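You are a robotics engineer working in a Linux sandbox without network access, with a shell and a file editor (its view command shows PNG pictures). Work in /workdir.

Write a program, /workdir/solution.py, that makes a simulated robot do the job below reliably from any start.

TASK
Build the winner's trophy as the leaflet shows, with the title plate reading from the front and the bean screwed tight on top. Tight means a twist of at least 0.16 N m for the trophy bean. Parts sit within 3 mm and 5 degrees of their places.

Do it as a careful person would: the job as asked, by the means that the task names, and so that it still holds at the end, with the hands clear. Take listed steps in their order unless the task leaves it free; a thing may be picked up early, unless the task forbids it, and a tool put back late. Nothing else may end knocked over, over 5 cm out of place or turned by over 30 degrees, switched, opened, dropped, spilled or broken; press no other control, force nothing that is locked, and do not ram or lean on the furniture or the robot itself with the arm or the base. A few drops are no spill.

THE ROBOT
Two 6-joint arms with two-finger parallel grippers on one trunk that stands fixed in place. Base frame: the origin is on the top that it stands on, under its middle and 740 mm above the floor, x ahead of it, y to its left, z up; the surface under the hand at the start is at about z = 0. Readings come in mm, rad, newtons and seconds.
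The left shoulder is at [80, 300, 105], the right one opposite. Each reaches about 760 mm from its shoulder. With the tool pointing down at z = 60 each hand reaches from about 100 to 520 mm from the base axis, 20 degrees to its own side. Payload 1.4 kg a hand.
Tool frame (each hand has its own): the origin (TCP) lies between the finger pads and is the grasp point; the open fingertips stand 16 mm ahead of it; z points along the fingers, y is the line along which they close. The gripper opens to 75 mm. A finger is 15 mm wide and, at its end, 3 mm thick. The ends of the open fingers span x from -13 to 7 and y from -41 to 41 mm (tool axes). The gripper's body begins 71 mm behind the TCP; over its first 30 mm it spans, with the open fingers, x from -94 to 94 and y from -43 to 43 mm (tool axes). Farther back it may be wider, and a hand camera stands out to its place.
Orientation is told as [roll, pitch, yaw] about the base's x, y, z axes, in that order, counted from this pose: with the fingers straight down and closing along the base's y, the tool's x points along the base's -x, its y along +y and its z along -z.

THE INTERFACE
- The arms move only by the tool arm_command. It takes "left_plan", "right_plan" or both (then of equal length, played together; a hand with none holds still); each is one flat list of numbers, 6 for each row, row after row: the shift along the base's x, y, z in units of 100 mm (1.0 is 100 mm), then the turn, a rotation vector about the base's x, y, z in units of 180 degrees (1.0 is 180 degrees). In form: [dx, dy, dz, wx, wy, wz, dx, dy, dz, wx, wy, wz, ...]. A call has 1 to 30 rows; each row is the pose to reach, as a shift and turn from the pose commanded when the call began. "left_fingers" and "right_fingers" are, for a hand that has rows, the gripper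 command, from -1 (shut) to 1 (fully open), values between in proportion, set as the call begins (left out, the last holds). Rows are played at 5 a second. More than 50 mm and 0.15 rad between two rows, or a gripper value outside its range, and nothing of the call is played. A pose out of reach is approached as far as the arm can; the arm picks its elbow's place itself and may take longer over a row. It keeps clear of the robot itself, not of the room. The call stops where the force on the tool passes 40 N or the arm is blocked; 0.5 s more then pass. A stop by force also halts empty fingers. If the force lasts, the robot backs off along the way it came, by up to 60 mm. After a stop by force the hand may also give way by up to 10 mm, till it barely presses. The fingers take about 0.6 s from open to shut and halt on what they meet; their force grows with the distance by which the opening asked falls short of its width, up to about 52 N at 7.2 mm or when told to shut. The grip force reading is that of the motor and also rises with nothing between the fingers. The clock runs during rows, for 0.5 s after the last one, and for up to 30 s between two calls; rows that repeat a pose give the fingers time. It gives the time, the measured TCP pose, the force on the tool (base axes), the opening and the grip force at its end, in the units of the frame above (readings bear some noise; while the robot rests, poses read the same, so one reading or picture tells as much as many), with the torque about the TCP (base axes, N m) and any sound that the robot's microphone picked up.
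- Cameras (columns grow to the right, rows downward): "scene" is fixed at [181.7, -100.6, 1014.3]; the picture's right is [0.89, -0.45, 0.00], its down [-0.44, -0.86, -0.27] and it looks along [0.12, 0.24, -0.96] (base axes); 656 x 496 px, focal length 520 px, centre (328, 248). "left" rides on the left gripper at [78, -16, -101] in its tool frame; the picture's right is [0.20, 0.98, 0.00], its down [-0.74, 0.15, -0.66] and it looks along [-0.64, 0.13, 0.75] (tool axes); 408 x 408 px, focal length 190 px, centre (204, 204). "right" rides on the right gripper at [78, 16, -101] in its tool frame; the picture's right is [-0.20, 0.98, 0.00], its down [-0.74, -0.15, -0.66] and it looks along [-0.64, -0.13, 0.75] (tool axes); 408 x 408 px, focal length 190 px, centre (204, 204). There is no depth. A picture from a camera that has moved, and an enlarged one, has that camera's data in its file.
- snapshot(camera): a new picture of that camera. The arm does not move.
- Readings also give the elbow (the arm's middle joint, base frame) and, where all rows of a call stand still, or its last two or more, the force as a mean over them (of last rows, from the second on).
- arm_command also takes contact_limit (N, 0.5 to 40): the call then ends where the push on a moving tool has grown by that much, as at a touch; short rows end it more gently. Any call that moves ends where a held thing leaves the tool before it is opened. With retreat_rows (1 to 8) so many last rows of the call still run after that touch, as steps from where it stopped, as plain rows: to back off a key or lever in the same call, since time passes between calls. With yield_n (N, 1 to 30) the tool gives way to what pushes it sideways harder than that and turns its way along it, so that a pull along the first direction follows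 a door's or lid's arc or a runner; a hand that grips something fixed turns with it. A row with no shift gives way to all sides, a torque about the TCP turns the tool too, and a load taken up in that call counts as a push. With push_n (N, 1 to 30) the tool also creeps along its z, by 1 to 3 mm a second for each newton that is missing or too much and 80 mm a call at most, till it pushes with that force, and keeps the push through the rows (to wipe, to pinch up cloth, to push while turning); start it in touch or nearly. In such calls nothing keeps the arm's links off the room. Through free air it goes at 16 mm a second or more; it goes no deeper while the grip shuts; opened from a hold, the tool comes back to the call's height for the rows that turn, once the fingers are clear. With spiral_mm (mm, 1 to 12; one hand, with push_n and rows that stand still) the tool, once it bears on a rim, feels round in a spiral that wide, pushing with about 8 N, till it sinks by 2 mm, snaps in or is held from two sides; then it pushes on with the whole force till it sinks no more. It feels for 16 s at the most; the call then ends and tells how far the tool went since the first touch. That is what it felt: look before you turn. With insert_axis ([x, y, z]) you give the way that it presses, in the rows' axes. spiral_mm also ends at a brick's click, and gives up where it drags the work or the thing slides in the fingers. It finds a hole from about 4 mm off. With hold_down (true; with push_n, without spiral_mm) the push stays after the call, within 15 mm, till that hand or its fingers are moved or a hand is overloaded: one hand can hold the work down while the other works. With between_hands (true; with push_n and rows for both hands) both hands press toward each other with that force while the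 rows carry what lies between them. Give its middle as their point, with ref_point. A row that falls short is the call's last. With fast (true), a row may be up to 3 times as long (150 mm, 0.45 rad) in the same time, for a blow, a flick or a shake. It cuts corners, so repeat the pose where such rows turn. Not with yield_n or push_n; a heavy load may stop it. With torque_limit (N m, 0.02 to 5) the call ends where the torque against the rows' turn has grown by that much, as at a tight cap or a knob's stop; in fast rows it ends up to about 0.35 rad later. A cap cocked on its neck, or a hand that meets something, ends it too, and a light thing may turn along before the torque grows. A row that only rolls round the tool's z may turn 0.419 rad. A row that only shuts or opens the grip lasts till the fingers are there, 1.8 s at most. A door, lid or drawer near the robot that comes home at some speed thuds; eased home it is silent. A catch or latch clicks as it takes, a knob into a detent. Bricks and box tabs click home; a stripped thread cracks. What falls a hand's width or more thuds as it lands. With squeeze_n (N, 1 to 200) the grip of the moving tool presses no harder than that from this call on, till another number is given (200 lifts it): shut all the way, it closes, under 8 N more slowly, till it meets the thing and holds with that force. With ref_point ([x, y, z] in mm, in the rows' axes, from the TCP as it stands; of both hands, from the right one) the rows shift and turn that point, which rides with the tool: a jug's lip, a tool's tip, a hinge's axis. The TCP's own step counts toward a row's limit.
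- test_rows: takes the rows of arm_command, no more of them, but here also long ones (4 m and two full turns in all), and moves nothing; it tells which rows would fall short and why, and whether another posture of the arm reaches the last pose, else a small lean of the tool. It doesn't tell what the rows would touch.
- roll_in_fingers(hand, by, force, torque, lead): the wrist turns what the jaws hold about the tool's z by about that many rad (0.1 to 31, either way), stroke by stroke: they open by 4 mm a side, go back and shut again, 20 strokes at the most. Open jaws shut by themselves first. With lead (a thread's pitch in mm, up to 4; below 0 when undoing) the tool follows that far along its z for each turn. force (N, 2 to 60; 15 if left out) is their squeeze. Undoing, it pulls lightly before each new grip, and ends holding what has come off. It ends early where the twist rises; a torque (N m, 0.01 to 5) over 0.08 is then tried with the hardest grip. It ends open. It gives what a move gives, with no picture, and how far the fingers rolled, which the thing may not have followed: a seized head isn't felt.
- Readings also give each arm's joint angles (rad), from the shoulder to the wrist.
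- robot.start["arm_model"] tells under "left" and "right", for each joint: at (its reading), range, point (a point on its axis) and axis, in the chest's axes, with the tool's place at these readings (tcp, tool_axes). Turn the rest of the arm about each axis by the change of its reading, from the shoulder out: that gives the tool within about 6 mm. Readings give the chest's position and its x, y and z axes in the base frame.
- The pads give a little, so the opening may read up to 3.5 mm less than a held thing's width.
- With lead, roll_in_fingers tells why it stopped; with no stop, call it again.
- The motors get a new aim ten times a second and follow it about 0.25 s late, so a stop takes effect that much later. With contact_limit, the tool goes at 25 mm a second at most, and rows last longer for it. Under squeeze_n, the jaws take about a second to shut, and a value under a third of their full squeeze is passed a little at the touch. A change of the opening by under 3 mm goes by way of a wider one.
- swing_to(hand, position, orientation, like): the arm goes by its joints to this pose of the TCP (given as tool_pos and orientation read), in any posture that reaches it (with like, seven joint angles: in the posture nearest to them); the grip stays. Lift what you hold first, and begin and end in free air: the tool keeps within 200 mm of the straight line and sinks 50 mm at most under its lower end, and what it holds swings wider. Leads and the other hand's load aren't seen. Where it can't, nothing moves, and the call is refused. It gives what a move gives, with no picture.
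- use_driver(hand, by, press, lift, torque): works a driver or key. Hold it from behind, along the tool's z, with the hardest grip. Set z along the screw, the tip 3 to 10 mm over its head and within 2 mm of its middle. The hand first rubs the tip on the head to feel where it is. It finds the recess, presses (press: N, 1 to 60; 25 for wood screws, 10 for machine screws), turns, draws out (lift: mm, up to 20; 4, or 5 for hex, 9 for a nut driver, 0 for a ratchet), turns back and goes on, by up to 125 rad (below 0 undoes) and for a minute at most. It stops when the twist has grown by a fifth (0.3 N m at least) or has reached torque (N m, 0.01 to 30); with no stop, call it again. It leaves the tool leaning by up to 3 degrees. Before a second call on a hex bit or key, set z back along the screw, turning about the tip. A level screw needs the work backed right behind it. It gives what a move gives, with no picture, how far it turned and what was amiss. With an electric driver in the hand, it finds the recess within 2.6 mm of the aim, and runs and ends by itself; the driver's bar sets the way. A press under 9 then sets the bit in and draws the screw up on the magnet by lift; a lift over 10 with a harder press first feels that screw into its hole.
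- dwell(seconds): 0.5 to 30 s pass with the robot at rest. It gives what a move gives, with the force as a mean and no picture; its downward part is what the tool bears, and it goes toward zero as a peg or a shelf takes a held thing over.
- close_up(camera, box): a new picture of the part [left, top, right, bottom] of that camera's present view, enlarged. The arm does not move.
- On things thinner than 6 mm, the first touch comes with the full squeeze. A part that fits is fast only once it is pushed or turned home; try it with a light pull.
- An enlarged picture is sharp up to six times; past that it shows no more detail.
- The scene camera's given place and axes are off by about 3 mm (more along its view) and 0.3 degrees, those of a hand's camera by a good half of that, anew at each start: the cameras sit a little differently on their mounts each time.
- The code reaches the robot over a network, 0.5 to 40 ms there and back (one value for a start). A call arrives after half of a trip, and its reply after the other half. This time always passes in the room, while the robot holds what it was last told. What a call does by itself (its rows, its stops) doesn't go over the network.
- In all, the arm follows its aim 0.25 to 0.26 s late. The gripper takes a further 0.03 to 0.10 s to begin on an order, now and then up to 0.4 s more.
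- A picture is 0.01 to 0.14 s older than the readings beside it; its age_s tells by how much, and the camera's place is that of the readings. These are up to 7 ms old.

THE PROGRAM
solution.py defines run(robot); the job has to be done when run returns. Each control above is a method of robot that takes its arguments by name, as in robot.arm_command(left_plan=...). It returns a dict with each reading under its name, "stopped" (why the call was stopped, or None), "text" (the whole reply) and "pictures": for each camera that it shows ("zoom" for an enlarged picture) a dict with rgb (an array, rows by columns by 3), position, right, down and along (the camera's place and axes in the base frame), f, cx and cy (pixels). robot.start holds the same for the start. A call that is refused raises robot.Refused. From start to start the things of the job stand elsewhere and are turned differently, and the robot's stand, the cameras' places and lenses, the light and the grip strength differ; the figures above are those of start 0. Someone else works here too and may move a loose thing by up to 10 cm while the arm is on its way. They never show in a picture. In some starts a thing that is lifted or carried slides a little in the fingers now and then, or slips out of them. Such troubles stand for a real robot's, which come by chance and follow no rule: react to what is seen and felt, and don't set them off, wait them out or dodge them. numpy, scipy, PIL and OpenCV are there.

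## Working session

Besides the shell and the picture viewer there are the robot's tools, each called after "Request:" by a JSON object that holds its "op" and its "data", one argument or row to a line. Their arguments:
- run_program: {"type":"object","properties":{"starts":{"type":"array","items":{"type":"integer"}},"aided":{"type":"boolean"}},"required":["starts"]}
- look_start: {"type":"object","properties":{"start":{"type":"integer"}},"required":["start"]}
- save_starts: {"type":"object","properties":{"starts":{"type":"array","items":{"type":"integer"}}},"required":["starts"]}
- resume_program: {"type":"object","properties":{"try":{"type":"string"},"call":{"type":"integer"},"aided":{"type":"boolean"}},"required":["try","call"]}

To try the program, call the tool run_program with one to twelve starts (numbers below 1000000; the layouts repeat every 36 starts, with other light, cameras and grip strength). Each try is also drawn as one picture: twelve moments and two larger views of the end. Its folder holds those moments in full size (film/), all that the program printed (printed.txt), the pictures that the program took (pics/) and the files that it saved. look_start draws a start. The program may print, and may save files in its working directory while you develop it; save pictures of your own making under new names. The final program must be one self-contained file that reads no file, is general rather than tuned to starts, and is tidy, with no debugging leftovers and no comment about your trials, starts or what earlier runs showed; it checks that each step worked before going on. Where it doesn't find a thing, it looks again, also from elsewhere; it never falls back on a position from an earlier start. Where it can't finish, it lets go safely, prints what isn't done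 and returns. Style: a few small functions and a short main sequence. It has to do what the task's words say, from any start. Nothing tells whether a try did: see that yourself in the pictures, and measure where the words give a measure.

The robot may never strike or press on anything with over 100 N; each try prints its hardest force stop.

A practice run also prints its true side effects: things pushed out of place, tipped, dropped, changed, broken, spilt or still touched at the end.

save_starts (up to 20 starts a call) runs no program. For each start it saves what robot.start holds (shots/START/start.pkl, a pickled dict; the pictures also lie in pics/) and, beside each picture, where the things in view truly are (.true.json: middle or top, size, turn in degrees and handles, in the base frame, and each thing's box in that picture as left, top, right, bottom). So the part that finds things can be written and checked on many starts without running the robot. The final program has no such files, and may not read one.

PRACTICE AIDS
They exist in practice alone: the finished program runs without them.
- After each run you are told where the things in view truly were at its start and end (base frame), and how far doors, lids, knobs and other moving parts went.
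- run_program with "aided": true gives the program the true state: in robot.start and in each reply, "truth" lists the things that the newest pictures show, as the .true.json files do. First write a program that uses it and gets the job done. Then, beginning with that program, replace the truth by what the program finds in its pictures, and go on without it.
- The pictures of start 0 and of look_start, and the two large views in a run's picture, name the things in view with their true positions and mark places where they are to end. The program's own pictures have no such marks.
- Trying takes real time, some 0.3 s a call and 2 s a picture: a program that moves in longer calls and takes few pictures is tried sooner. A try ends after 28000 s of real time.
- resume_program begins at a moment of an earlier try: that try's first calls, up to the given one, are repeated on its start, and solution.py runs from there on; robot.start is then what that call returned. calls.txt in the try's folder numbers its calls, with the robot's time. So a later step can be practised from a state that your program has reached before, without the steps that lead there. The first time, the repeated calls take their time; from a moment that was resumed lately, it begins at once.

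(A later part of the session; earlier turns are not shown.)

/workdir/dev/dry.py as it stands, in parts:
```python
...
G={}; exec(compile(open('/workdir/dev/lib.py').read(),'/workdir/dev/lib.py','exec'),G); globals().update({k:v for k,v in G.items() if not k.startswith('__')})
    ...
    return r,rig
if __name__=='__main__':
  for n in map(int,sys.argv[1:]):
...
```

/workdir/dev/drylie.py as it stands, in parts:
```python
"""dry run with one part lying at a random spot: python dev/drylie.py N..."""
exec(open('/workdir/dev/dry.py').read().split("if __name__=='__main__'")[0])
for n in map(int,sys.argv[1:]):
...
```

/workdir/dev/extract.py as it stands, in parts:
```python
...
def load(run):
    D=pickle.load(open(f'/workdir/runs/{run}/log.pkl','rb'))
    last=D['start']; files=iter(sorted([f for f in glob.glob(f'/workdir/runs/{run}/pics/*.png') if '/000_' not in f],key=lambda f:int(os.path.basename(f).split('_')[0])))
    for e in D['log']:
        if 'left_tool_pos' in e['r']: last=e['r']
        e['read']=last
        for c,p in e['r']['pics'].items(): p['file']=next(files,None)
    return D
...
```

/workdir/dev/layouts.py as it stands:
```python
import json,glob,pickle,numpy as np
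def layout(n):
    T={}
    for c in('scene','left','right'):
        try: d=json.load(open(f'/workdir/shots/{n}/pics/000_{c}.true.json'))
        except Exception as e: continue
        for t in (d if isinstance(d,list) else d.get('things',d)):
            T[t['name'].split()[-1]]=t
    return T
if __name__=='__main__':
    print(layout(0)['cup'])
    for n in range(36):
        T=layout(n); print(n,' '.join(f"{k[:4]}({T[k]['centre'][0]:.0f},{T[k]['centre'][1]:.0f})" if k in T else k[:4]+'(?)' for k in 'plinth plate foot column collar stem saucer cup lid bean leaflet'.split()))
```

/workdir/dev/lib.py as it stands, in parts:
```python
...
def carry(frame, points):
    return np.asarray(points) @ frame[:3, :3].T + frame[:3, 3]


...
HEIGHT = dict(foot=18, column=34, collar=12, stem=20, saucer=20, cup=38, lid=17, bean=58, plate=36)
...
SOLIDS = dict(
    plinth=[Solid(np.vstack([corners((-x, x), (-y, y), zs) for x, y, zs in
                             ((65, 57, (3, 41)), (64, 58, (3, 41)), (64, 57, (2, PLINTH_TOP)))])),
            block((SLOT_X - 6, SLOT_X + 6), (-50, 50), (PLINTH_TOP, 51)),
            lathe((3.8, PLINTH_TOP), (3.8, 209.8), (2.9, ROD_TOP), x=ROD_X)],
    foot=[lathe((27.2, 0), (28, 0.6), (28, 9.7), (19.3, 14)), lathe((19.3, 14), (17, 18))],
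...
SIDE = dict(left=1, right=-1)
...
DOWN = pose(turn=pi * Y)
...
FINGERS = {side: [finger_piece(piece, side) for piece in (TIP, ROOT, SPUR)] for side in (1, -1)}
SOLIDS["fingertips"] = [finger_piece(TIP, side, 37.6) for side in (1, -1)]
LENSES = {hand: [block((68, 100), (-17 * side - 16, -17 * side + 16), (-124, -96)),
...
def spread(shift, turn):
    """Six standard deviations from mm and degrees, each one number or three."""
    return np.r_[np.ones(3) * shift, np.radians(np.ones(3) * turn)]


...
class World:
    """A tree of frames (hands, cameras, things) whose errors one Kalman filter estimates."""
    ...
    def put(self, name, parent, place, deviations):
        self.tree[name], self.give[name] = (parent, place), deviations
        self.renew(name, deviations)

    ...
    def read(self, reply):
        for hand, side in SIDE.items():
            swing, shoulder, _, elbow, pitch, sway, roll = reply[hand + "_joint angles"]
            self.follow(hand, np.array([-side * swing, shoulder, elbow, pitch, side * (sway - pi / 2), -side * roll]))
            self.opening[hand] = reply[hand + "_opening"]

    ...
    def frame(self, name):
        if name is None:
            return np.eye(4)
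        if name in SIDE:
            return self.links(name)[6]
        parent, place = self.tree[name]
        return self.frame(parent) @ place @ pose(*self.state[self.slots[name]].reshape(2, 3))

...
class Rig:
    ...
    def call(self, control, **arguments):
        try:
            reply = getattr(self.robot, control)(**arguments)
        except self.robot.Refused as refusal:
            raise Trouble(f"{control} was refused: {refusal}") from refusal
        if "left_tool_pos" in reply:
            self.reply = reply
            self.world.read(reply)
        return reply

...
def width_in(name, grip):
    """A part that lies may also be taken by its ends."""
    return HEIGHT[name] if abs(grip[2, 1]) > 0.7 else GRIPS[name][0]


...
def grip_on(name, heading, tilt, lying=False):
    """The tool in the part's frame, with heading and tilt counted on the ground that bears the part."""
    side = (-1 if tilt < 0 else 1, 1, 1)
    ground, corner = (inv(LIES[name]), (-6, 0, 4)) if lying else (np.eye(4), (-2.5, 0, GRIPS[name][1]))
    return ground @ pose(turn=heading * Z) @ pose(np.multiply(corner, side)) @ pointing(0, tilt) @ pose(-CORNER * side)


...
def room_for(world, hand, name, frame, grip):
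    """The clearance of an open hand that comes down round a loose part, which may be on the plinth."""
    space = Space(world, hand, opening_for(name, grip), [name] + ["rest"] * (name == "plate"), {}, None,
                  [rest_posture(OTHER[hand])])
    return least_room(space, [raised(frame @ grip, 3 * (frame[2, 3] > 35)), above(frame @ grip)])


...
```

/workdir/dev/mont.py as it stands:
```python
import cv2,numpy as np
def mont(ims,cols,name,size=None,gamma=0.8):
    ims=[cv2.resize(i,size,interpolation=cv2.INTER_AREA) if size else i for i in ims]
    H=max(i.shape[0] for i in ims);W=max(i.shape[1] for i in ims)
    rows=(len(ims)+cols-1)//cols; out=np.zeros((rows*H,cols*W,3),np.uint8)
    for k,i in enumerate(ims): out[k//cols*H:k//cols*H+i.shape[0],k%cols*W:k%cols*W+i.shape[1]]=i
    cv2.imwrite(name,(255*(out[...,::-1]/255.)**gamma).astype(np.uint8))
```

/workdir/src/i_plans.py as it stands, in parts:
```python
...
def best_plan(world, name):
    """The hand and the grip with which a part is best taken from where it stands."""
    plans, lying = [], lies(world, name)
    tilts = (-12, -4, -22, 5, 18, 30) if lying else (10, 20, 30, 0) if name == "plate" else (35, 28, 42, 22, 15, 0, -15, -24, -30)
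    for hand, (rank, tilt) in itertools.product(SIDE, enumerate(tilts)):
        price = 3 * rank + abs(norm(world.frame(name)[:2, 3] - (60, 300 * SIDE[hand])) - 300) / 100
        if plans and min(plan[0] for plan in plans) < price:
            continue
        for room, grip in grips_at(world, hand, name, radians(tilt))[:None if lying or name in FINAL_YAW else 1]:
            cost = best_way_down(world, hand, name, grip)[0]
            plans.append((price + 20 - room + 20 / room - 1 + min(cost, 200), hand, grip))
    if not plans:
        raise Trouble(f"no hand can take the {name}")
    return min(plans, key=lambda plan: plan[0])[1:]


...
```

```bash
cd /workdir; for n in 144 145 146 147 148 149 150 151; do echo "== $n"; grep -h 'DROP\|TAKE.*lying\|TROUBLE\|stand down\|=====.*tilt \(6\|7\|8\|9\|10\)' runs/037_start$n/notes.txt | cut -c1-170 | uniq -f1 | head -24; done
```

```text
== 144
[80] ===== plate left tilt 10 ends 0.0 heading -90
[151] DROP column [393. 206. 186.]
[151] TROUBLE column practice drop <column 507 6 17 y-140 t81>
[162] TAKE column left lying part tilt 120  [458. -36.  17.] <column 459 -39 16 y44 t90>
[171] stand down column [427.16  89.92  17.  ]
[180] TAKE column left lying part tilt 78  [433. 103.  17.] <column 438 101 16 y152 t90>
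[189] ===== column left tilt 78 ends 5.5 heading -16
[258] DROP stem [337.  85. 206.]
[258] TROUBLE stem practice drop <stem 339 84 52 y-13 t0>
[427] DROP bean [343. -52. 211.]
[427] TROUBLE bean practice drop <bean 559 -111 32 y-93 t88>
[437] TAKE bean right lying part tilt 108  [ 490. -120.   12.] <bean 491 -121 11 y-82 t92>
[446] ===== bean right tilt 108 ends 0.0 heading 80
[455] TROUBLE bean the right arm cannot reach along its way <bean 300 51 240 y-10 t1>
== 145
[183] ===== plate right tilt 10 ends 0.0 heading 90
[207] TROUBLE foot the foot is not where it was <foot 331 -341 9 y-24 t0>
[271] DROP column [ 331. -117.  267.]
[271] TROUBLE column practice drop <column 528 38 21 y92 t1>
[373] DROP stem [407.  71. 137.]
[373] TROUBLE stem practice drop <stem 410 70 10 y127 t0>
[554] DROP bean [ 369. -205.  234.]
[554] TROUBLE bean practice drop <bean 531 -280 11 y86 t92>
[567] TAKE bean right lying part tilt -72  [ 526. -283.   12.] <bean 531 -280 11 y86 t92>
[576] stand down bean [ 449.05 -252.37   12.  ]
[587] TAKE bean right lying part tilt 78  [ 435. -278.   12.] <bean 441 -273 11 y154 t92>
[589] TROUBLE bean the bean is not where it was <bean 441 -273 11 y154 t92>
[599] TAKE bean right lying part tilt 78  [ 437. -278.   12.] <bean 441 -273 11 y154 t92>
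[608] ===== bean right tilt 78 ends 0.0 heading 80
[711] TROUBLE bean the bean jams before it is down <bean 302 -150 230 y-39 t0>
== 146
[62] ===== plate left tilt 10 ends 0.0 heading -90
[132] DROP column [260. 136. 228.]
[132] TROUBLE column practice drop <column 317 127 17 y-109 t90>
[145] TROUBLE column no hand can take the column <column 317 127 17 y-109 t90>
== 147
[78] ===== plate right tilt 10 ends 0.0 heading 90
[149] DROP column [ 322. -110.  261.]
[149] TROUBLE column practice drop <column 497 -12 19 y95 t170>
[261] DROP stem [451. 100. 142.]
[261] TROUBLE stem practice drop <stem 445 27 12 y-153 t90>
[272] TAKE stem left lying part tilt 33 ends [442.  30.  13.] <stem 445 27 12 y-153 t90>
[281] stand down stem [357.87   7.01  13.  ]
[293] TAKE stem right lying part tilt 78  [368.  -1.  13.] <stem 372 -2 12 y46 t90>
[302] ===== stem right tilt 78 ends 0.0 heading 32
[476] DROP bean [ 401. -183.  211.]
[476] TROUBLE bean practice drop <bean 537 -187 20 y108 t121>
[530] TROUBLE bean no hand can take the bean <bean 537 -187 20 y108 t121>
== 148
[71] ===== plate left tilt 10 ends 0.0 heading -90
[104] stand down foot [435.   0.   0.]
[162] DROP column [330.  81. 228.]
[162] TROUBLE column practice drop <column 328 85 59 y-67 t0>
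[259] DROP stem [357.  55. 218.]
[259] TROUBLE stem practice drop <stem 437 61 12 y-82 t90>
[277] TAKE stem left lying part tilt -54 ends [437.  60.  13.] <stem 437 61 12 y-82 t90>
[288] stand down stem [432.84  95.24  13.  ]
[297] TAKE stem left lying part tilt 86  [435. 103.  13.] <stem 436 106 12 y-13 t90>
[306] ===== stem left tilt 86 ends 0.0 heading -46
[435] DROP bean [388. -56. 192.]
[435] TROUBLE bean practice drop <bean 572 -259 20 y76 t119>
[453] TAKE bean right lying part tilt -42 ends [ 583. -277.   12.] <bean 587 -275 12 y31 t91>
[460] TROUBLE bean the fingers did not get the bean <bean 591 -245 11 y34 t92>
[465] TAKE bean right lying part tilt -42 ends [ 581. -281.   12.] <bean 591 -245 11 y34 t92>
[474] stand down bean [ 360.84 -101.85   12.  ]
[485] TAKE bean right lying part tilt 33 ends [ 333. -104.   12.] <bean 335 -102 11 y92 t92>
[494] stand down bean [ 360.84 -101.85   12.  ]
[507] TAKE bean right lying part tilt 33 ends [ 332. -104.   12.] <bean 334 -104 11 y97 t92>
[516] TROUBLE bean the right hand cannot bring the bean to its place <bean 333 -102 78 y97 t92>
[521] stand down bean [ 241.63 -164.97   12.  ]
[534] TAKE bean left lying part tilt 78  [ 261. -140.   12.] <bean 262 -138 11 y-36 t92>
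[544] ===== bean left tilt 78 ends 0.0 heading 2
== 149
[64] ===== plate left tilt 10 ends 0.0 heading -90
[138] DROP column [246. -38. 184.]
[138] TROUBLE column practice drop <column 261 -47 64 y73 t131>
== 150
[65] ===== plate left tilt 10 ends 0.0 heading 90
[122] stand down foot [120. 105.   0.]
[182] DROP column [357. 331. 236.]
[182] TROUBLE column practice drop <column 546 207 17 y47 t90>
[456] TAKE column left lying part tilt 120  [548. 209.  17.] <column 545 205 16 y47 t90>
[465] stand down column [423.3  197.67  17.  ]
[474] TAKE column left lying part tilt 78  [436. 209.  17.] <column 433 206 16 y136 t90>
[483] ===== column left tilt 78 ends 5.5 heading 18
[563] DROP stem [447. 339. 204.]
[563] TROUBLE stem practice drop <stem 505 313 12 y85 t90>
[577] TAKE stem left lying part tilt -84 ends [509. 317.  13.] <stem 505 313 12 y85 t90>
[586] stand down stem [298.4 375.6  13. ]
[595] TAKE stem left lying part tilt 78  [293. 386.  13.] <stem 293 385 12 y-160 t90>
[604] ===== stem left tilt 78 ends 0.0 heading 3
[779] DROP bean [367. -17.  93.]
[779] TROUBLE bean practice drop <bean 406 -23 13 y13 t96>
[820] TAKE bean right lying part tilt 78  [422. -15.  12.] <bean 416 -15 12 y19 t91>
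[829] ===== bean right tilt 78 ends 0.0 heading 107
== 151
[68] ===== plate left tilt 10 ends 0.0 heading -90
[141] DROP column [152. -70. 142.]
[141] TROUBLE column practice drop <column 301 -276 17 y131 t1>
[276] DROP stem [235. 136. 107.]
[276] TROUBLE stem practice drop <stem 212 133 12 y-110 t90>
[291] TAKE stem left lying part tilt 86  [209. 135.  13.] <stem 212 133 12 y-110 t90>
[300] ===== stem left tilt 86 ends 0.0 heading -51
[428] DROP bean [ 345. -252.   91.]
[428] TROUBLE bean practice drop <bean 347 -253 29 y180 t0>
```

```bash
cd /workdir; cat dev/shots.py; for n in 146 147 149; do ls runs/037_start$n/pics | tail -4; done; sed -n '/practice drop/,$p' runs/037_start146/notes.txt | head -20 | cut -c1-200;  grep -A40 'DROP bean' runs/037_start147/notes.txt | grep -v ' fit ' | cut -c1-220 | head -30
```

```text
import sys,pickle,cv2,numpy as np; sys.path.insert(0,'/workdir/dev')
from mont import mont
D=pickle.load(open(f'/workdir/runs/{sys.argv[1]}/log.pkl','rb')); lo,hi=int(sys.argv[2]),int(sys.argv[3]); cols=int(sys.argv[4]) if len(sys.argv)>4 else 4; sz=1440//cols
only=[int(a) for a in sys.argv[5:]]
ims=[]
for n,j in D['shots']:
    if lo<=n<=hi and (not only or n in only):
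        im=cv2.imdecode(j,1)[...,::-1].copy(); im=cv2.resize(im,(sz,sz*im.shape[0]//im.shape[1]),interpolation=cv2.INTER_AREA); cv2.putText(im,str(n),(4,18),0,.6,(255,255,0),2); ims.append(im)
print(len(ims)); mont(ims[:cols*cols],cols,'/workdir/tmp/a.png',gamma=.7)
169_zoom.json
169_zoom.png
171_zoom.json
171_zoom.png
578_zoom.json
578_zoom.png
579_zoom.json
579_zoom.png
439_zoom.json
439_zoom.png
440_zoom.json
440_zoom.png
[132] TROUBLE column practice drop <column 317 127 17 y-109 t90>
[135] search ['column'] column left [-0.73 -0.25  1.93  1.13 -0.03 -0.04]
[138] tried lid 0.47 0.00 0 s0.6|
[139] tried plinth 0.70 0.55 15 s1.3| plinth 0.65 0.34 -42 s0.9|
[140] tried rest 0.97 0.44 -5 s1.0|
[140]    fit left rest share 0.64 side 0.0 depth 0.0 (d 352 f 547)
[141] tried lid 0.98 0.90 0 s1.0|
[141]    fit left lid share 0.92 side 1.4 depth 0.0 (d 529 f 800)
[142] tried column~ 0.76 0.99 43 s1.0| column 0.74 0.41 0 s1.0| column~ 0.68 0.36 138 s1.0| rest 0.64 0.19 -3 s0.5|
[142]    fit left column share 0.99 side 2.8 depth -2.2 (d 270 f 1142)
[143] tried stem 0.89 0.97 0 s1.0|
[143]    fit left stem share 0.98 side 0.5 depth 0.9 (d 274 f 1142)
[144] tried collar 0.73 0.86 0 s1.0|
[144]    fit left collar share 0.87 side 0.9 depth 1.1 (d 372 f 1142)
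[145] tried lid 0.59 0.00 0 s0.7|
[145] ROUND left ['collar', 'column', 'lid', 'rest', 'stem'] | hunches {} | column(25) collar(8) stem(8) saucer(7) cup(10/-1) lid(6) bean(6/-179) rest(6/0) plinth(7/0) leaflet(4/0)
[145] TROUBLE column no hand can take the column <column 317 127 17 y-109 t90>
[146] TROUBLE column no hand can take the column <column 317 127 17 y-109 t90>
[146] TROUBLE column no hand can take the column <column 317 127 17 y-109 t90>
[146] TROUBLE column no hand can take the column <column 317 127 17 y-109 t90>
[476] DROP bean [ 401. -183.  211.]
[476] TROUBLE bean practice drop <bean 537 -187 20 y108 t121>
[478] search ['bean'] bean right [ 0.59 -0.67  1.89  1.31 -0.17  0.21]
[481] tried 
[482] tried plinth 0.79 0.63 0 s1.1| rest 0.66 0.41 1 s0.5|
[483] tried plinth 0.78 0.32 130 s0.8| plinth 0.76 0.19 50 s0.6|
[484] tried rest 0.96 0.85 -32 s1.0|
[485] tried bean~^ 0.68 0.26 88 s0.8| bean~^ 0.72 0.14 -85 s0.6|
[486] tried plinth 0.78 0.24 126 s0.8| plinth 0.75 0.20 47 s0.5| rest 0.83 0.00 -90 s0.8|
[487] tried plinth 0.92 0.44 135 s0.6| plinth 0.89 0.29 -95 s0.6| plinth 0.91 0.26 53 s0.6|
[488] tried leaflet 0.88 0.06 -30 s0.5| rest 0.76 0.00 4 s0.5|
[488] ROUND right ['rest'] | hunches {} | plinth(2/0) rest(3/0) leaflet(5/-1)
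[488] search ['bean'] None scene None
[490] tried leaflet 0.97 0.96 0 s1.0|
[491] tried leaflet 0.80 0.35 -22 s0.5|
[492] tried 
[493] tried plinth 0.95 0.95 -0 s1.1| plinth 0.94 0.66 180 s0.5| plinth 0.81 0.33 83 s0.9|
[494] tried rest 0.96 0.93 -33 s1.0|
[495] tried leaflet 0.96 0.92 1 s0.5|
[496] tried leaflet 0.95 0.93 1 s0.5| bean~ 0.92 0.73 -68 s1.0|
[497] tried 
[497] ROUND scene ['leaflet', 'plinth', 'rest'] | hunches {} | plinth(2/0) rest(2/0) leaflet(4/-1)
[497] search ['bean'] None left None
[498] ROUND left [] | hunches {} | plinth(2/0) rest(2/0) leaflet(4/-1)
[498] search ['bean'] None right None
[500] tried 
[501] tried plinth 0.79 0.70 0 s1.1|
[502] tried plinth 0.78 0.27 130 s0.9| plinth 0.77 0.21 51 s0.8|
[503] tried rest 0.96 0.88 -33 s1.0|
[504] tried bean~^ 0.71 0.34 -85 s0.6| bean~^ 0.66 0.24 88 s0.8|
```

```bash
cd /workdir; python - <<'EOF'
import sys,cv2,glob,numpy as np; sys.path.insert(0,'dev')
from mont import mont
def L(f): 
    im=cv2.imread(f)[...,::-1].copy(); return cv2.resize(im,(400,400),interpolation=cv2.INTER_AREA)
print(sorted(glob.glob('runs/037_start147/film/*')))
fs=[sorted(glob.glob('runs/037_start146/pics/16[2-9]*png')),sorted(glob.glob('runs/037_start147/pics/57[0-9]*png')),sorted(glob.glob('runs/037_start149/pics/1[5-7][0-9]*png'))]
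for f in fs: print(f)
ims=[L(f) for g in fs for f in g[:8]]
mont(ims,6,'tmp/a.png',gamma=.7)
im=cv2.imread('tmp/a.png'); cv2.imwrite('tmp/a.png',cv2.resize(im,None,fx=.62,fy=.62,interpolation=cv2.INTER_AREA))
EOF
```

```text
['runs/037_start147/film/00_0s.png', 'runs/037_start147/film/01_28s.png', 'runs/037_start147/film/02_68s.png', 'runs/037_start147/film/03_93s.png', 'runs/037_start147/film/04_135s.png', 'runs/037_start147/film/05_189s.png', 'runs/037_start147/film/06_259s.png', 'runs/037_start147/film/07_359s.png', 'runs/037_start147/film/08_499s.png', 'runs/037_start147/film/09_585s.png', 'runs/037_start147/film/10_686s.png', 'runs/037_start147/film/11_729s.png']
['runs/037_start146/pics/162_left.png', 'runs/037_start146/pics/163_zoom.png', 'runs/037_start146/pics/164_zoom.png', 'runs/037_start146/pics/165_zoom.png', 'runs/037_start146/pics/166_zoom.png', 'runs/037_start146/pics/167_zoom.png', 'runs/037_start146/pics/168_zoom.png', 'runs/037_start146/pics/169_zoom.png']
['runs/037_start147/pics/570_zoom.png', 'runs/037_start147/pics/571_zoom.png', 'runs/037_start147/pics/573_right.png', 'runs/037_start147/pics/574_zoom.png', 'runs/037_start147/pics/575_zoom.png', 'runs/037_start147/pics/576_zoom.png', 'runs/037_start147/pics/577_zoom.png', 'runs/037_start147/pics/578_zoom.png', 'runs/037_start147/pics/579_zoom.png']
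['runs/037_start149/pics/153_zoom.png', 'runs/037_start149/pics/155_zoom.png', 'runs/037_start149/pics/171_right.png', 'runs/037_start149/pics/172_zoom.png', 'runs/037_start149/pics/173_zoom.png', 'runs/037_start149/pics/174_zoom.png', 'runs/037_start149/pics/175_zoom.png', 'runs/037_start149/pics/176_zoom.png', 'runs/037_start149/pics/177_zoom.png', 'runs/037_start149/pics/178_zoom.png', 'runs/037_start149/pics/179_zoom.png']
```

View /workdir/tmp/a.png

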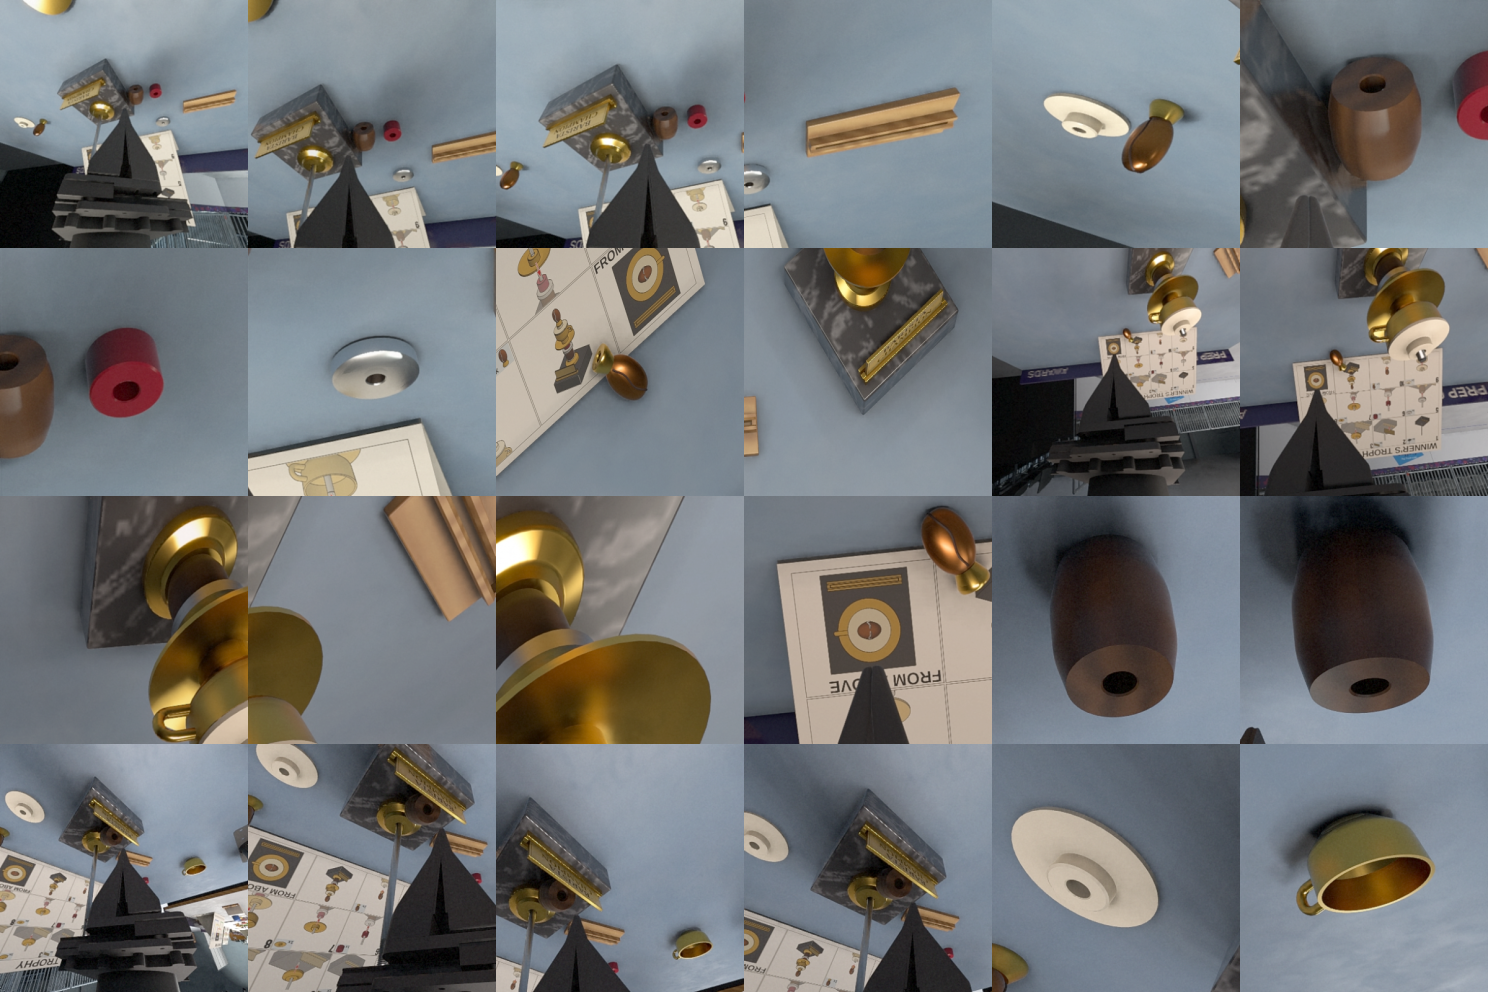

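```bash
cd /workdir; cat > dev/wl.py <<'EOF'
exec(open('/workdir/dev/dry.py').read().split("if __name__=='__main__'")[0])
def world_at(run,n):
    D=pickle.load(open(f'/workdir/runs/{run}/log.pkl','rb')); w=World(D['start']); L=[e for e in D['log'] if e['n']<=n]
    e=[e for e in L if e['tree']][-1]; T=e.get('after') or e['tree']; w.read([e for e in L if 'left_tool_pos' in e['r']][-1]['r'])
    for k,(par,F) in T.items():
        if k in SOLIDS and k!='fingertips':
            if par in SIDE: w.put(k,par,inv(e['hands'][par])@F,spread(1,1))
            elif par=='plinth': w.put(k,par,inv(T['plinth'][1])@F,spread(1,1))
            else: w.put(k,None,F,spread(1,1))
            w.found.add(k)
    return w
EOF
cat > tmp/t2.py <<'EOF'
exec(open('/workdir/dev/wl.py').read())
for run,n,name in (('037_start146',145,'column'),('037_start147',531,'bean'),('037_start148',484,'bean')):
    w=world_at(run,n); F=w.frame(name); print(run,carry(F,(0,0,HEIGHT[name]/2)),'axis',F[:3,2])
    for extra in (22,10):
        G['opening_for']=lambda name,grip=DOWN: min(75,width_in(name,grip)+extra)
        for hand in SIDE:
            print(extra,hand,' | '.join(' '.join('%3.0f'%room_for(w,hand,name,F,grip_on(name,h*pi/2,radians(t),True)) for t in (-30,-22,-12,-4,5,18,30,42)) for h in range(4)))
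EOF
python tmp/t2.py; sed -n '/^\[446\]/,/^\[470\]/p' runs/037_start144/notes.txt | cut -c1-170 | head -30;  sed -n '/^\[587\]/,/^\[590\]/p;/^\[700\]/,/^\[741\]/p' runs/037_start145/notes.txt | cut -c1-190
```

```text
037_start146 [308.52 128.28  16.99] axis [ 0.94 -0.33 -0.  ]
22 left -99 -27 -25 -24 -23 -21 -18 -15 |  -4  -6  -9 -16 -15 -15 -99 -99 | -99 -99 -99 -99 -99 -99 -99 -99 | -34 -34 -34 -30 -19 -11  -3   5
22 right -99 -99 -99 -99 -99 -99 -99 -99 | -99 -99 -99 -99 -99 -15 -23 -31 | -99 -99 -99 -99 -99 -99 -99 -99 | -99 -99 -99 -99 -99 -99 -99 -99
10 left -99 -21 -20 -19 -18 -15 -12 -10 |  -4  -6  -9 -16 -15 -15 -99 -99 | -99 -99 -99 -99 -99 -99 -99 -99 | -34 -34 -34 -30 -17  -9  -1   7
10 right -99 -99 -99 -99 -99 -99 -99 -99 | -99 -99 -99 -99 -99 -15 -23 -31 | -99 -99 -99 -99 -99 -99 -99 -99 | -99 -99 -99 -99 -99 -99 -99 -99
037_start147 [ 538.01 -185.32   12.  ] axis [-0.9  -0.43  0.  ]
22 left -99 -99 -99 -99 -99 -99 -99 -99 | -99 -99 -99 -99 -99 -99 -99 -99 | -99 -99 -99 -99 -99 -99 -99 -99 | -99 -99 -99 -99 -99 -99 -99 -99
22 right -99 -99 -99 -99 -99 -99 -99 -99 | -99 -99 -99 -99 -99 -99 -99 -99 | -99 -99 -99 -99 -99  -9   1   3 | -99 -99 -99 -99 -99 -99 -99 -99
10 left -99 -99 -99 -99 -99 -99 -99 -99 | -99 -99 -99 -99 -99 -99 -99 -99 | -99 -99 -99 -99 -99 -99 -99 -99 | -99 -99 -99 -99 -99 -99 -99 -99
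10 right -99 -99 -99 -99 -99 -99 -99 -99 | -99 -99 -99 -99 -99 -99 -99 -99 | -99 -99 -99 -99 -99  -7   3   6 | -99 -99 -99 -99 -99 -99 -99 -99
037_start148 [ 333.13 -103.96   12.  ] axis [-1.   -0.06  0.  ]
22 left  20  20  20  20 -99 -99 -99 -99 | -99 -99 -99 -99 -99 -19 -16 -25 | -99 -99 -99 -99 -99 -99  20  20 | -99 -99 -99 -99 -99 -99 -99 -99
22 right -99 -99 -99 -99 -99 -99 -99 -99 |  20  20  20  20 -99 -99 -99 -99 | -99  20  20  20  20  20  20  20 | -48 -33 -10   8  20  20  20  20
10 left  20  20  20  20 -99 -99 -99 -99 | -99 -99 -99 -99 -99 -19 -16 -25 | -99 -99 -99 -99 -99 -99  20  20 | -99 -99 -99 -99 -99 -99 -99 -99
10 right -99 -99 -99 -99 -99 -99 -99 -99 |  20  20  20  20 -99 -99 -99 -99 | -99  20  20  20  20  20  20  20 | -48 -33 -10   8  20  20  20  20
[446] ===== bean right tilt 108 ends 0.0 heading 80
[449]    fit left plinth share 0.69 side 2.9 depth 0.1 (d 360 f 844)
[449]    fit left lid share 0.92 side 2.1 depth 0.1 (d 265 f 844)
[449]    fit left bean share 0.92 side 0.8 depth -0.1 (d 251 f 844)
[450]    fit right lid share 0.76 side 2.1 depth 0.5 (d 91 f 329)
[450]    fit right bean share 0.85 side 1.9 depth -0.9 (d 132 f 329)
[450] seen {'plinth', 'bean', 'lid'} [ 0.14 -2.43 20.71] sd [0.89 0.96 0.9 ] in hand [-0.09  2.11 -1.37  1.71  0.57  0.08]
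[453]    fit left plinth share 0.70 side 0.3 depth -0.2 (d 360 f 882)
[453]    fit left lid share 0.97 side 0.2 depth -0.1 (d 265 f 882)
[453]    fit left bean share 0.85 side 1.0 depth -0.1 (d 251 f 882)
[454]    fit right lid share 0.98 side 0.9 depth 0.2 (d 93 f 372)
[454]    fit right bean share 0.92 side 0.2 depth -0.3 (d 130 f 372)
[454] seen {'plinth', 'bean', 'lid'} [-1.22  2.06  4.15] sd [0.44 0.45 0.39] in hand [-0.05  2.38 -1.94  1.73  0.67 -0.32]
[455] at -4 [-1.88  0.99 -0.51] [0.2 0.6 2.6]
[455] TROUBLE bean the right arm cannot reach along its way <bean 300 51 240 y-10 t1>
[461] ===== bean right tilt 110 ends 0.0 heading 74
[464]    fit left plinth share 0.68 side 0.7 depth 0.2 (d 358 f 835)
[464]    fit left lid share 0.97 side 1.4 depth 0.3 (d 262 f 835)
[464]    fit left bean share 0.91 side 1.3 depth -0.3 (d 250 f 835)
[465]    fit right lid share 0.85 side 1.4 depth 0.0 (d 84 f 317)
[465]    fit right bean share 0.88 side 1.1 depth -0.6 (d 130 f 317)
[465] seen {'plinth', 'bean', 'lid'} [ 2.47  1.55 20.28] sd [0.49 0.48 0.36] in hand [ 0.1   2.54 -2.2   1.27  0.6  -0.55]
[468]    fit left plinth share 0.82 side 0.3 depth -0.2 (d 358 f 882)
[468]    fit left lid share 0.98 side 0.2 depth -0.3 (d 263 f 882)
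[468]    fit left bean share 0.84 side 1.1 depth -0.1 (d 252 f 882)
[469]    fit right lid share 0.97 side 0.9 depth 0.1 (d 92 f 370)
[469]    fit right bean share 0.80 side 0.1 depth -0.1 (d 129 f 370)
[469] seen {'plinth', 'bean', 'lid'} [1.03 0.48 4.59] sd [0.43 0.43 0.33] in hand [ 0.11  2.6  -2.48  1.42  0.62 -0.52]
[470] at -4 [ 0.48  1.1  -1.05] [-1.3  0.2  2.6]
[587] !! every row is in reach 
[587] TAKE bean right lying part tilt 78  [ 435. -278.   12.] <bean 441 -273 11 y154 t92>
[589]    fit right bean share 0.49 side 0.0 depth 0.0 (d 202 f 892)
[589] TROUBLE bean the bean is not where it was <bean 441 -273 11 y154 t92>
[590] search ['bean'] bean right [ 0.16  0.29  1.4   1.18  0.01 -0.04]
[700] closed bean 27.3 [-0.63  0.39 -0.11] [-0.23  0.16  0.21] [-1.35  0.8  -0.9 ]
[701] STOPPED stopped in row 3 (right hand): the torque grew by the amount asked; the commanded pose is now the measured one
[701] stroke False True turned 4 [-2.9  0.7  0.2] [0.14, 0.05, -0.07] <bean 302 -150 230 y-35 t0> <cup 303 -159 165 y-89 t0> <plinth 290 -150 105 y-90 t0>
[705] closed bean 26.5 [-0.38  0.05 -0.63] [ 0.95 -0.33  0.17] [2.07 1.   2.74]
[706] STOPPED stopped in row 4 (right hand): the torque grew by the amount asked; the commanded pose is now the measured one
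[706] stroke True True turned 2 [-1.1  0.4 -0.2] [0.07, 0.12, 0.09] <bean 302 -150 230 y-38 t0> <cup 303 -159 165 y-89 t0> <plinth 290 -150 105 y-90 t0>
[711]    fit left lid share 0.93 side 0.9 depth -0.0 (d 354 f 995)
[711]    fit left bean share 0.59 side 5.4 depth -0.8 (d 345 f 995)
[711] inspect bean left {'lid', 'bean'} [-0.05  0.09  4.16] <bean 302 -150 230 y-39 t0>
[711] TROUBLE bean the bean jams before it is down <bean 302 -150 230 y-39 t0>
[713] inspect bean left set() [-0.05  0.09  4.16] <bean 302 -150 230 y-39 t0>
[713] inspect bean right set() [-0.05  0.09  4.16] <bean 302 -150 230 y-39 t0>
[715]    fit left lid share 0.95 side 0.9 depth 0.0 (d 251 f 642)
[715]    fit left bean share 0.76 side 2.6 depth 1.0 (d 232 f 642)
[715] inspect bean left {'lid', 'bean'} [-0.3   0.38  1.38] <bean 302 -150 230 y-39 t0>
[720]    fit left bean share 0.83 side 0.3 depth -0.2 (d 344 f 1142)
[721]    fit right bean share 0.73 side 0.9 depth -0.3 (d 193 f 892)
[724] closed bean 27.0 [-1.71  0.82 -0.97] [ 0.04 -0.49 -0.06] [-1.99  1.31 -1.26]
[725] STOPPED stopped in row 2 (right hand): the torque grew by the amount asked; the commanded pose is now the measured one
[725] stroke False True turned 1 [-2.6 -0.1 -0.2] [0.11, 0.12, -0.05] <bean 302 -150 230 y-40 t0> <cup 303 -160 165 y-89 t0> <plinth 290 -150 105 y-90 t0>
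[729] closed bean 26.2 [-0.51 -0.41 -2.05] [ 0.51  0.13 -0.26] [-1.63  1.7   0.16]
[730] STOPPED stopped in row 3 (right hand): the torque grew by the amount asked; the commanded pose is now the measured one
[730] stroke True True turned 1 [-1.5  0.3 -0.2] [0.07, 0.03, 0.04] <bean 302 -150 230 y-41 t0> <cup 303 -160 165 y-89 t0> <plinth 290 -150 105 y-90 t0>
[735]    fit left lid share 0.95 side 0.8 depth -0.1 (d 353 f 1008)
[735]    fit left bean share 0.74 side 2.2 depth 0.4 (d 344 f 1008)
[735] inspect bean left {'lid', 'bean'} [0.02 0.02 1.18] <bean 302 -150 230 y-41 t0>
[736]    fit left saucer share 0.96 side 0.2 depth -0.0 (d 373 f 1008)
[736]    fit left cup share 0.90 side 0.0 depth 0.1 (d 362 f 1008)
[736] handle left -15 lead 1.0 <cup 303 -160 165 y-89 t0>
[737]    fit right saucer share 0.98 side 1.1 depth -0.2 (d 246 f 631)
[737]    fit right cup share 0.75 side 0.0 depth -0.0 (d 227 f 631)
[737] handle right -88 lead 17.0 <cup 303 -160 165 y-89 t0>
[737] DONE bean wall 1735
[738] SAVED bean 1092.8
```

```bash
cd /workdir; sed -n '/^\[474\]/,/^\[535\]/p' runs/037_start148/notes.txt | grep -v ' fit ' | cut -c1-170 | head -40; python - <<'EOF'
import pickle,numpy as np
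D=pickle.load(open('/workdir/runs/037_start148/log.pkl','rb')); last=None
for e in D['log']:
    for t in e['r'].get('truth') or []:
        if 'plinth' in t['name'] or 'plate' in t['name'] and 'rest' not in t['name']:
            k=(t['name'],tuple(np.round(t['centre'][:2]))); 
            if last is None: last={}
            if last.get(k[0]) is None or np.abs(np.subtract(last[k[0]],k[1])).max()>1: print(e['n'],k); last[k[0]]=k[1]
EOF
```

```text
[474] stand down bean [ 360.84 -101.85   12.  ]
[483] refused bean right 33.002430825960786
[485] !! every row is in reach 
[485] TAKE bean right lying part tilt 33 ends [ 333. -104.   12.] <bean 335 -102 11 y92 t92>
[492] closed bean 57.2 [ 1.76 -0.   -0.35] [-0.    0.12 -0.4 ] [0.86 0.57 2.46]
[494] stand down bean [ 360.84 -101.85   12.  ]
[503] refused bean left 78.00574558863457
[505] refused bean left 78.00574558863457
[507] !! every row is in reach 
[507] TAKE bean right lying part tilt 33 ends [ 332. -104.   12.] <bean 334 -104 11 y97 t92>
[514] closed bean 57.3 [ 0.36 -1.19  0.3 ] [-0.05 -0.43 -0.18] [-0.01  0.13  2.28]
[516] TROUBLE bean the right hand cannot bring the bean to its place <bean 333 -102 78 y97 t92>
[521] stand down bean [ 241.63 -164.97   12.  ]
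[531] refused bean left 78.00574558863457
[534] !! every row is in reach 
[534] TAKE bean left lying part tilt 78  [ 261. -140.   12.] <bean 262 -138 11 y-36 t92>
[542] closed bean 30.0 [ 0.56 -0.31 -0.77] [ 0.44 -0.09  0.17] [-1.89  1.92  0.98]
[544] ===== bean left tilt 78 ends 0.0 heading 2
[548] seen {'plinth', 'lid', 'bean'} [-0.62 -1.52 24.08] sd [0.68 0.49 0.36] in hand [ 0.71  0.81  0.28  0.69 -1.38  5.63]
[552] seen {'plinth', 'lid', 'bean'} [-1.04  0.79  7.17] sd [0.6  0.41 0.29] in hand [ 0.53  0.97  0.4   0.58 -1.17  5.55]
[553] at -4 [ 0.12 -0.21 -4.41] [-1.5  0.7  0.6]
[554] pushed [ 1.47  0.55 -5.57] [-3.8 -3.   4.9]
[561] inspect bean left {'lid', 'bean'} [-0.06 -0.    5.53] <bean 306 54 234 y167 t0>
[570] closed bean 26.3 [ 0.79 -0.58 -1.51] [-0.08  0.03 -0.53] [ 0.08  2.79 -1.78]
[571] stroke False False turned 110 [-2.9 -0.6  0. ] [0.1, 0.02, 0.07] <bean 306 54 234 y58 t0> <cup 306 43 165 y-88 t0> <plinth 294 54 105 y-89 t0>
[575] closed bean 26.0 [-0.24  0.05  0.31] [ 0.17 -0.07 -0.23] [ 0.36 -0.12 -0.14]
[576] stroke False False turned 111 [-3.6 -1.2 -0.1] [0.15, -0.04, 0.03] <bean 306 54 234 y-54 t0> <cup 306 43 165 y-88 t0> <plinth 294 54 105 y-89 t0>
[580] closed bean 27.9 [ 0.03 -0.28 -0.15] [-0.02  0.08  0.51] [-1.05  4.72 -3.51]
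[581] stroke False False turned 111 [-0.9 -0.8  0.5] [0.18, 0.11, 0.11] <bean 306 54 233 y-164 t0> <cup 306 43 165 y-88 t0> <plinth 294 54 105 y-89 t0>
[585] closed bean 23.7 [ 0.02 -0.89 -0.7 ] [-0.15  0.06  0.06] [-0.44  4.54 -3.71]
[586] stroke False False turned 111 [-5.1  0.1 -0.2] [-0.04, -0.14, 0.07] <bean 306 54 233 y84 t0> <cup 306 43 165 y-88 t0> <plinth 294 54 105 y-89 t0>
[590] closed bean 28.3 [0.85 0.47 0.42] [-0.11 -0.   -0.25] [ 0.16  1.5  -1.34]
[591] stroke False False turned 110 [-4.9 -0.2  0.8] [-0.04, -0.23, 0.04] <bean 306 54 232 y-29 t0> <cup 306 43 165 y-88 t0> <plinth 294 54 105 y-89 t0>
[595] closed bean 25.5 [-1.3   0.29  0.32] [ 0.18 -0.   -0.2 ] [-1.05  2.64 -2.19]
[596] stroke False False turned 110 [-5.   1.1  0.1] [0.08, -0.1, 0.0] <bean 306 54 232 y-124 t0> <cup 306 43 165 y-88 t0> <plinth 294 54 105 y-89 t0>
[600] closed bean 25.6 [1.44 0.27 0.25] [-0.15  0.06  0.34] [-0.43  2.22 -1.63]
[601] stroke False False turned 110 [-5.4  2.5 -1.5] [-0.12, -0.15, 0.04] <bean 306 54 232 y122 t0> <cup 306 43 165 y-88 t0> <plinth 294 54 105 y-89 t0>
[605] closed bean 28.7 [-0.57 -0.58 -0.5 ] [0.31 0.12 0.13] [-0.39  2.02 -0.68]
[606] stroke False False turned 111 [-4.  -0.8  0.1] [0.05, -0.08, 0.06] <bean 306 54 231 y12 t0> <cup 306 43 165 y-88 t0> <plinth 294 54 105 y-89 t0>
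[610] closed bean 27.3 [-0.36 -0.48  0.38] [-0.15 -0.17 -0.17] [-0.51  3.72 -3.3 ]
1 ('title plate', (np.float64(368.0), np.float64(276.0)))
1 ('trophy plinth', (np.float64(290.0), np.float64(50.0)))
69 ('title plate', (np.float64(370.0), np.float64(276.0)))
73 ('title plate', (np.float64(243.0), np.float64(52.0)))
77 ('title plate', (np.float64(241.0), np.float64(50.0)))
83 ('title plate', (np.float64(239.0), np.float64(50.0)))
317 ('title plate', (np.float64(243.0), np.float64(53.0)))
317 ('trophy plinth', (np.float64(293.0), np.float64(54.0)))
```

```bash
cd /workdir; sed -n '/^\[306\]/,/^\[326\]/p' runs/037_start148/notes.txt | cut -c1-170 | head -40; for n in 144 147 150 151; do grep -A32 '=====.* tilt [78]' runs/037_start$n/notes.txt | grep '=====.*tilt [78]\|pushed\|low\|seat' | cut -c1-120; done
```

```text
[306] ===== stem left tilt 86 ends 0.0 heading -46
[309]    fit right plinth share 0.99 side 1.3 depth 0.1 (d 363 f 1142)
[309]    fit right stem share 1.00 side 1.5 depth -0.0 (d 253 f 1142)
[310]    fit left stem share 1.00 side 0.5 depth -0.1 (d 135 f 555)
[310] seen {'stem', 'plinth'} [-4.07  0.68 28.94] sd [0.77 0.83 0.38] in hand [ 0.08  1.04  1.01  0.51 -0.08  0.78]
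[313]    fit right plinth share 0.90 side 0.5 depth 0.0 (d 363 f 1142)
[313]    fit right stem share 0.80 side 0.3 depth 0.3 (d 258 f 1142)
[314]    fit left plinth share 0.97 side 1.2 depth 0.1 (d 178 f 616)
[314]    fit left stem share 1.00 side 0.0 depth -0.0 (d 135 f 616)
[314] seen {'stem', 'plinth'} [0.85 0.83 5.22] sd [0.3  0.27 0.26] in hand [ 0.08  1.    0.9  -0.01 -0.2   0.78]
[315] at -4 [ 1.29  0.44 -7.11] [0.4 0.6 1.4]
[316] pushed [ 1.26 -1.49 -7.49] [-3.3  5.3  3.5]
[317] wiggled [  1.7    2.11 -20.04] [-0.2 -1.6 -1.8]
[318]    fit right plinth share 1.00 side 0.0 depth -0.0 (d 363 f 1142)
[318]    fit right stem share 0.76 side 0.6 depth 0.1 (d 267 f 1142)
[319]    fit left plinth share 0.98 side 3.5 depth 0.1 (d 160 f 687)
[319]    fit left stem share 1.00 side 0.1 depth 0.0 (d 136 f 687)
[319] seen {'stem', 'plinth'} [ -0.32  -0.62 -19.32] sd [0.61 0.51 0.49] in hand [ 0.15  0.93  1.18  1.38 -0.45 -0.5 ]
[320] low [ 2.82 -0.08 14.48] [-0.4 -0.6  3. ]
[321] seat [2.25 0.68 2.49] [ 1.1 -0.3  3.6]
[325]    fit left plinth share 0.94 side 3.4 depth -0.1 (d 167 f 473)
[325]    fit left collar share 0.92 side 1.7 depth -0.1 (d 166 f 473)
[325]    fit left stem share 1.00 side 1.2 depth -0.1 (d 170 f 473)
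[325] inspect stem left {'collar', 'stem', 'plinth'} [-0.32 -0.3   0.94] <stem 305 54 116 y-59 t180>
[325] DONE stem wall 663
[326] SAVED stem 465.1
[189] ===== column left tilt 78 ends 5.5 heading -16
[199] pushed [ -0.1    0.74 -15.95] [0.3 0.9 1.9]
[202] low [-0.21  1.71 17.83] [-0.3  0.8  1.6]
[203] seat [-0.12  1.55  2.78] [-1.   0.5  1.8]
[302] ===== stem right tilt 78 ends 0.0 heading 32
[316] pushed [ -1.18   0.54 -17.65] [0.7 0.2 3. ]
[319] low [-0.14  0.66  4.34] [ 0.  -2.5  1.9]
[320] seat [-0.01  0.75 -1.67] [-2.3 -1.4  3.1]
[483] ===== column left tilt 78 ends 5.5 heading 18
[498] pushed [ 3.07 -1.91 -3.91] [-4.5 -2.8  7.9]
[502] low [-0.81  2.19 13.58] [-2.6 -0.7  2.8]
[503] seat [-0.83  1.89  1.98] [-1.4 -0.4  1.5]
[604] ===== stem left tilt 78 ends 0.0 heading 3
[618] pushed [ 1.19 -1.29 -3.74] [-4.   0.7  6.3]
[622] low [-0.01  0.65 12.09] [0.  0.5 3. ]
[623] seat [-0.34  0.6  -1.36] [ 0.  -2.   2.8]
[829] ===== bean right tilt 78 ends 0.0 heading 107
[837] pushed [ 0.13  2.21 -0.09] [1.5 1.7 2.5]
[300] ===== stem left tilt 86 ends 0.0 heading -51
[310] pushed [ -0.58  -0.06 -18.19] [0.4 0.8 2.3]
[313] low [-0.6   0.34 15.52] [ 0.8 -1.1  3.6]
[314] seat [-0.32  0.16  4.53] [-0.1  0.1  1.7]
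```

```bash
cd /workdir; sed -i 's/(-12, -4, -22, 5, 18, 30) if lying/(-12, -4, -22, 5, 18, 30, 42) if lying/' src/i_plans.py; for f in runs/0[23]*/notes.txt; do case $f in *036_*|*037_*) continue;; esac; grep -H -A1 'STOPPED.*left the tool' $f | grep TROUBLE | sed 's/the [a-z]* arm was stopped.*</</' | cut -c1-140; done; grep -l 'left the tool' runs/036*/notes.txt runs/037*/notes.txt; ls -d runs/0[23]* | sed 's/_.*//' | uniq -c | tr '\n' ' '
```

```text
runs/031_start108/notes.txt-[350] TROUBLE saucer the left arm was stopped: stopped in row 1 (right hand): the held thing left the tool; the 
runs/036_start112/notes.txt
runs/036_start113/notes.txt
runs/036_start116/notes.txt
      1 runs/020       1 runs/021       1 runs/022       1 runs/023       1 runs/024       1 runs/025       1 runs/026       1 runs/027       4 runs/028      12 runs/029      12 runs/030      12 runs/031       1 runs/032       1 runs/033      12 runs/034      12 runs/035      12 runs/036       8 runs/037 
```

```bash
cd /workdir; grep -H 'left the tool' runs/0[23]*/notes.txt runs/0[23]*/printed.txt 2>/dev/null | cut -c1-175 | grep -v STOPPED; echo; grep -h 'Trouble with\|Not done' runs/029*/printed.txt runs/03[0145]*/printed.txt | cut -c1-110 | sed 's/stopped in row.*hand): //' | sort | uniq -c | sort -rn | head -50
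```

```text
runs/031_start108/notes.txt:[350] TROUBLE saucer the left arm was stopped: stopped in row 1 (right hand): the held thing left the tool; the commanded pose is now the measured 
runs/031_start118/notes.txt:[68] TROUBLE plate the left arm was stopped: stopped in row 22 (left hand): the held thing left the tool; the commanded pose is now the measured on
runs/034_start128/notes.txt:[676] TROUBLE cup the left arm was stopped: stopped in row 9 (left hand): the held thing left the tool; the commanded pose is now the measured one 
runs/035_start142/notes.txt:[254] TROUBLE saucer the right arm was stopped: stopped in row 8 (right hand): the held thing left the tool; the commanded pose is now the measured
runs/036_start112/notes.txt:[129] TROUBLE collar the right arm was stopped: stopped in row 3 (right hand): the held thing left the tool; the commanded pose is now the measured
runs/036_start113/notes.txt:[196] TROUBLE saucer the right arm was stopped: stopped in row 4 (right hand): the held thing left the tool; the commanded pose is now the measured
runs/036_start116/notes.txt:[112] TROUBLE foot the right arm was stopped: stopped in row 6 (right hand): the held thing left the tool; the commanded pose is now the measured o
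runs/031_start108/printed.txt:Trouble with the saucer: the left arm was stopped: stopped in row 1 (right hand): the held thing left the tool; the commanded pose is now the mea
runs/031_start118/printed.txt:Trouble with the plate: the left arm was stopped: stopped in row 22 (left hand): the held thing left the tool; the commanded pose is now the meas
runs/034_start128/printed.txt:Trouble with the cup: the left arm was stopped: stopped in row 9 (left hand): the held thing left the tool; the commanded pose is now the measure
runs/035_start142/printed.txt:Trouble with the saucer: the right arm was stopped: stopped in row 8 (right hand): the held thing left the tool; the commanded pose is now the me

      7 Trouble with the plate: no hand can take the plate
      7 Trouble with the foot: there is no free spot for the foot
      7 Trouble with the foot: the left arm was stopped: left hand out of reach, approached as far as the arm can
      7 Trouble with the foot: no hand can take the foot
      7 Trouble with the column: the right arm was stopped: right hand out of reach, approached as far as the arm can
      6 Trouble with the saucer: not found: saucer
      6 Trouble with the plate: not found: plate
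      6 Trouble with the cup: the left hand cannot bring the cup to its place
      5 Trouble with the plate: the plate sits askew
      5 Trouble with the collar: the collar is not where it was
      4 Trouble with the bean: the right arm cannot reach along its way
      3 Not done: foot, column, collar, stem, saucer, cup, lid, bean (the foot was tried too often)
      2 Trouble with the saucer: the saucer is not where it was
      2 Trouble with the plate: the plate does not go into its place
      2 Not done: plate, foot, column, collar, stem, saucer, cup, lid, bean (the plate was tried too often)
      1 Trouble with the stem: the stem is not where it was
      1 Trouble with the saucer: the right arm was stopped: the held thing left the too
      1 Trouble with the saucer: the right arm was stopped: right hand out of reach, approached as far as the arm can
      1 Trouble with the saucer: the left arm was stopped: the held thing left the tool
      1 Trouble with the plate: the left arm was stopped: the held thing left the tool;
      1 Trouble with the plate: the fingers did not get the plate
      1 Trouble with the lid: the right arm cannot reach its goal
      1 Trouble with the cup: the left arm was stopped: the held thing left the tool; th
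      1 Trouble with the cup: the cup is not where it was
      1 Trouble with the column: the column is not where it was
      1 Trouble with the bean: the left arm cannot reach along its way
      1 Trouble with the bean: the bean does not get tight
      1 Not done: saucer, cup, lid, bean (the saucer was tried too often)
      1 Not done: cup, lid, bean (the cup was tried too often)
      1 Not done: column, collar, stem, saucer, cup, lid, bean (the column was tried too often)
```

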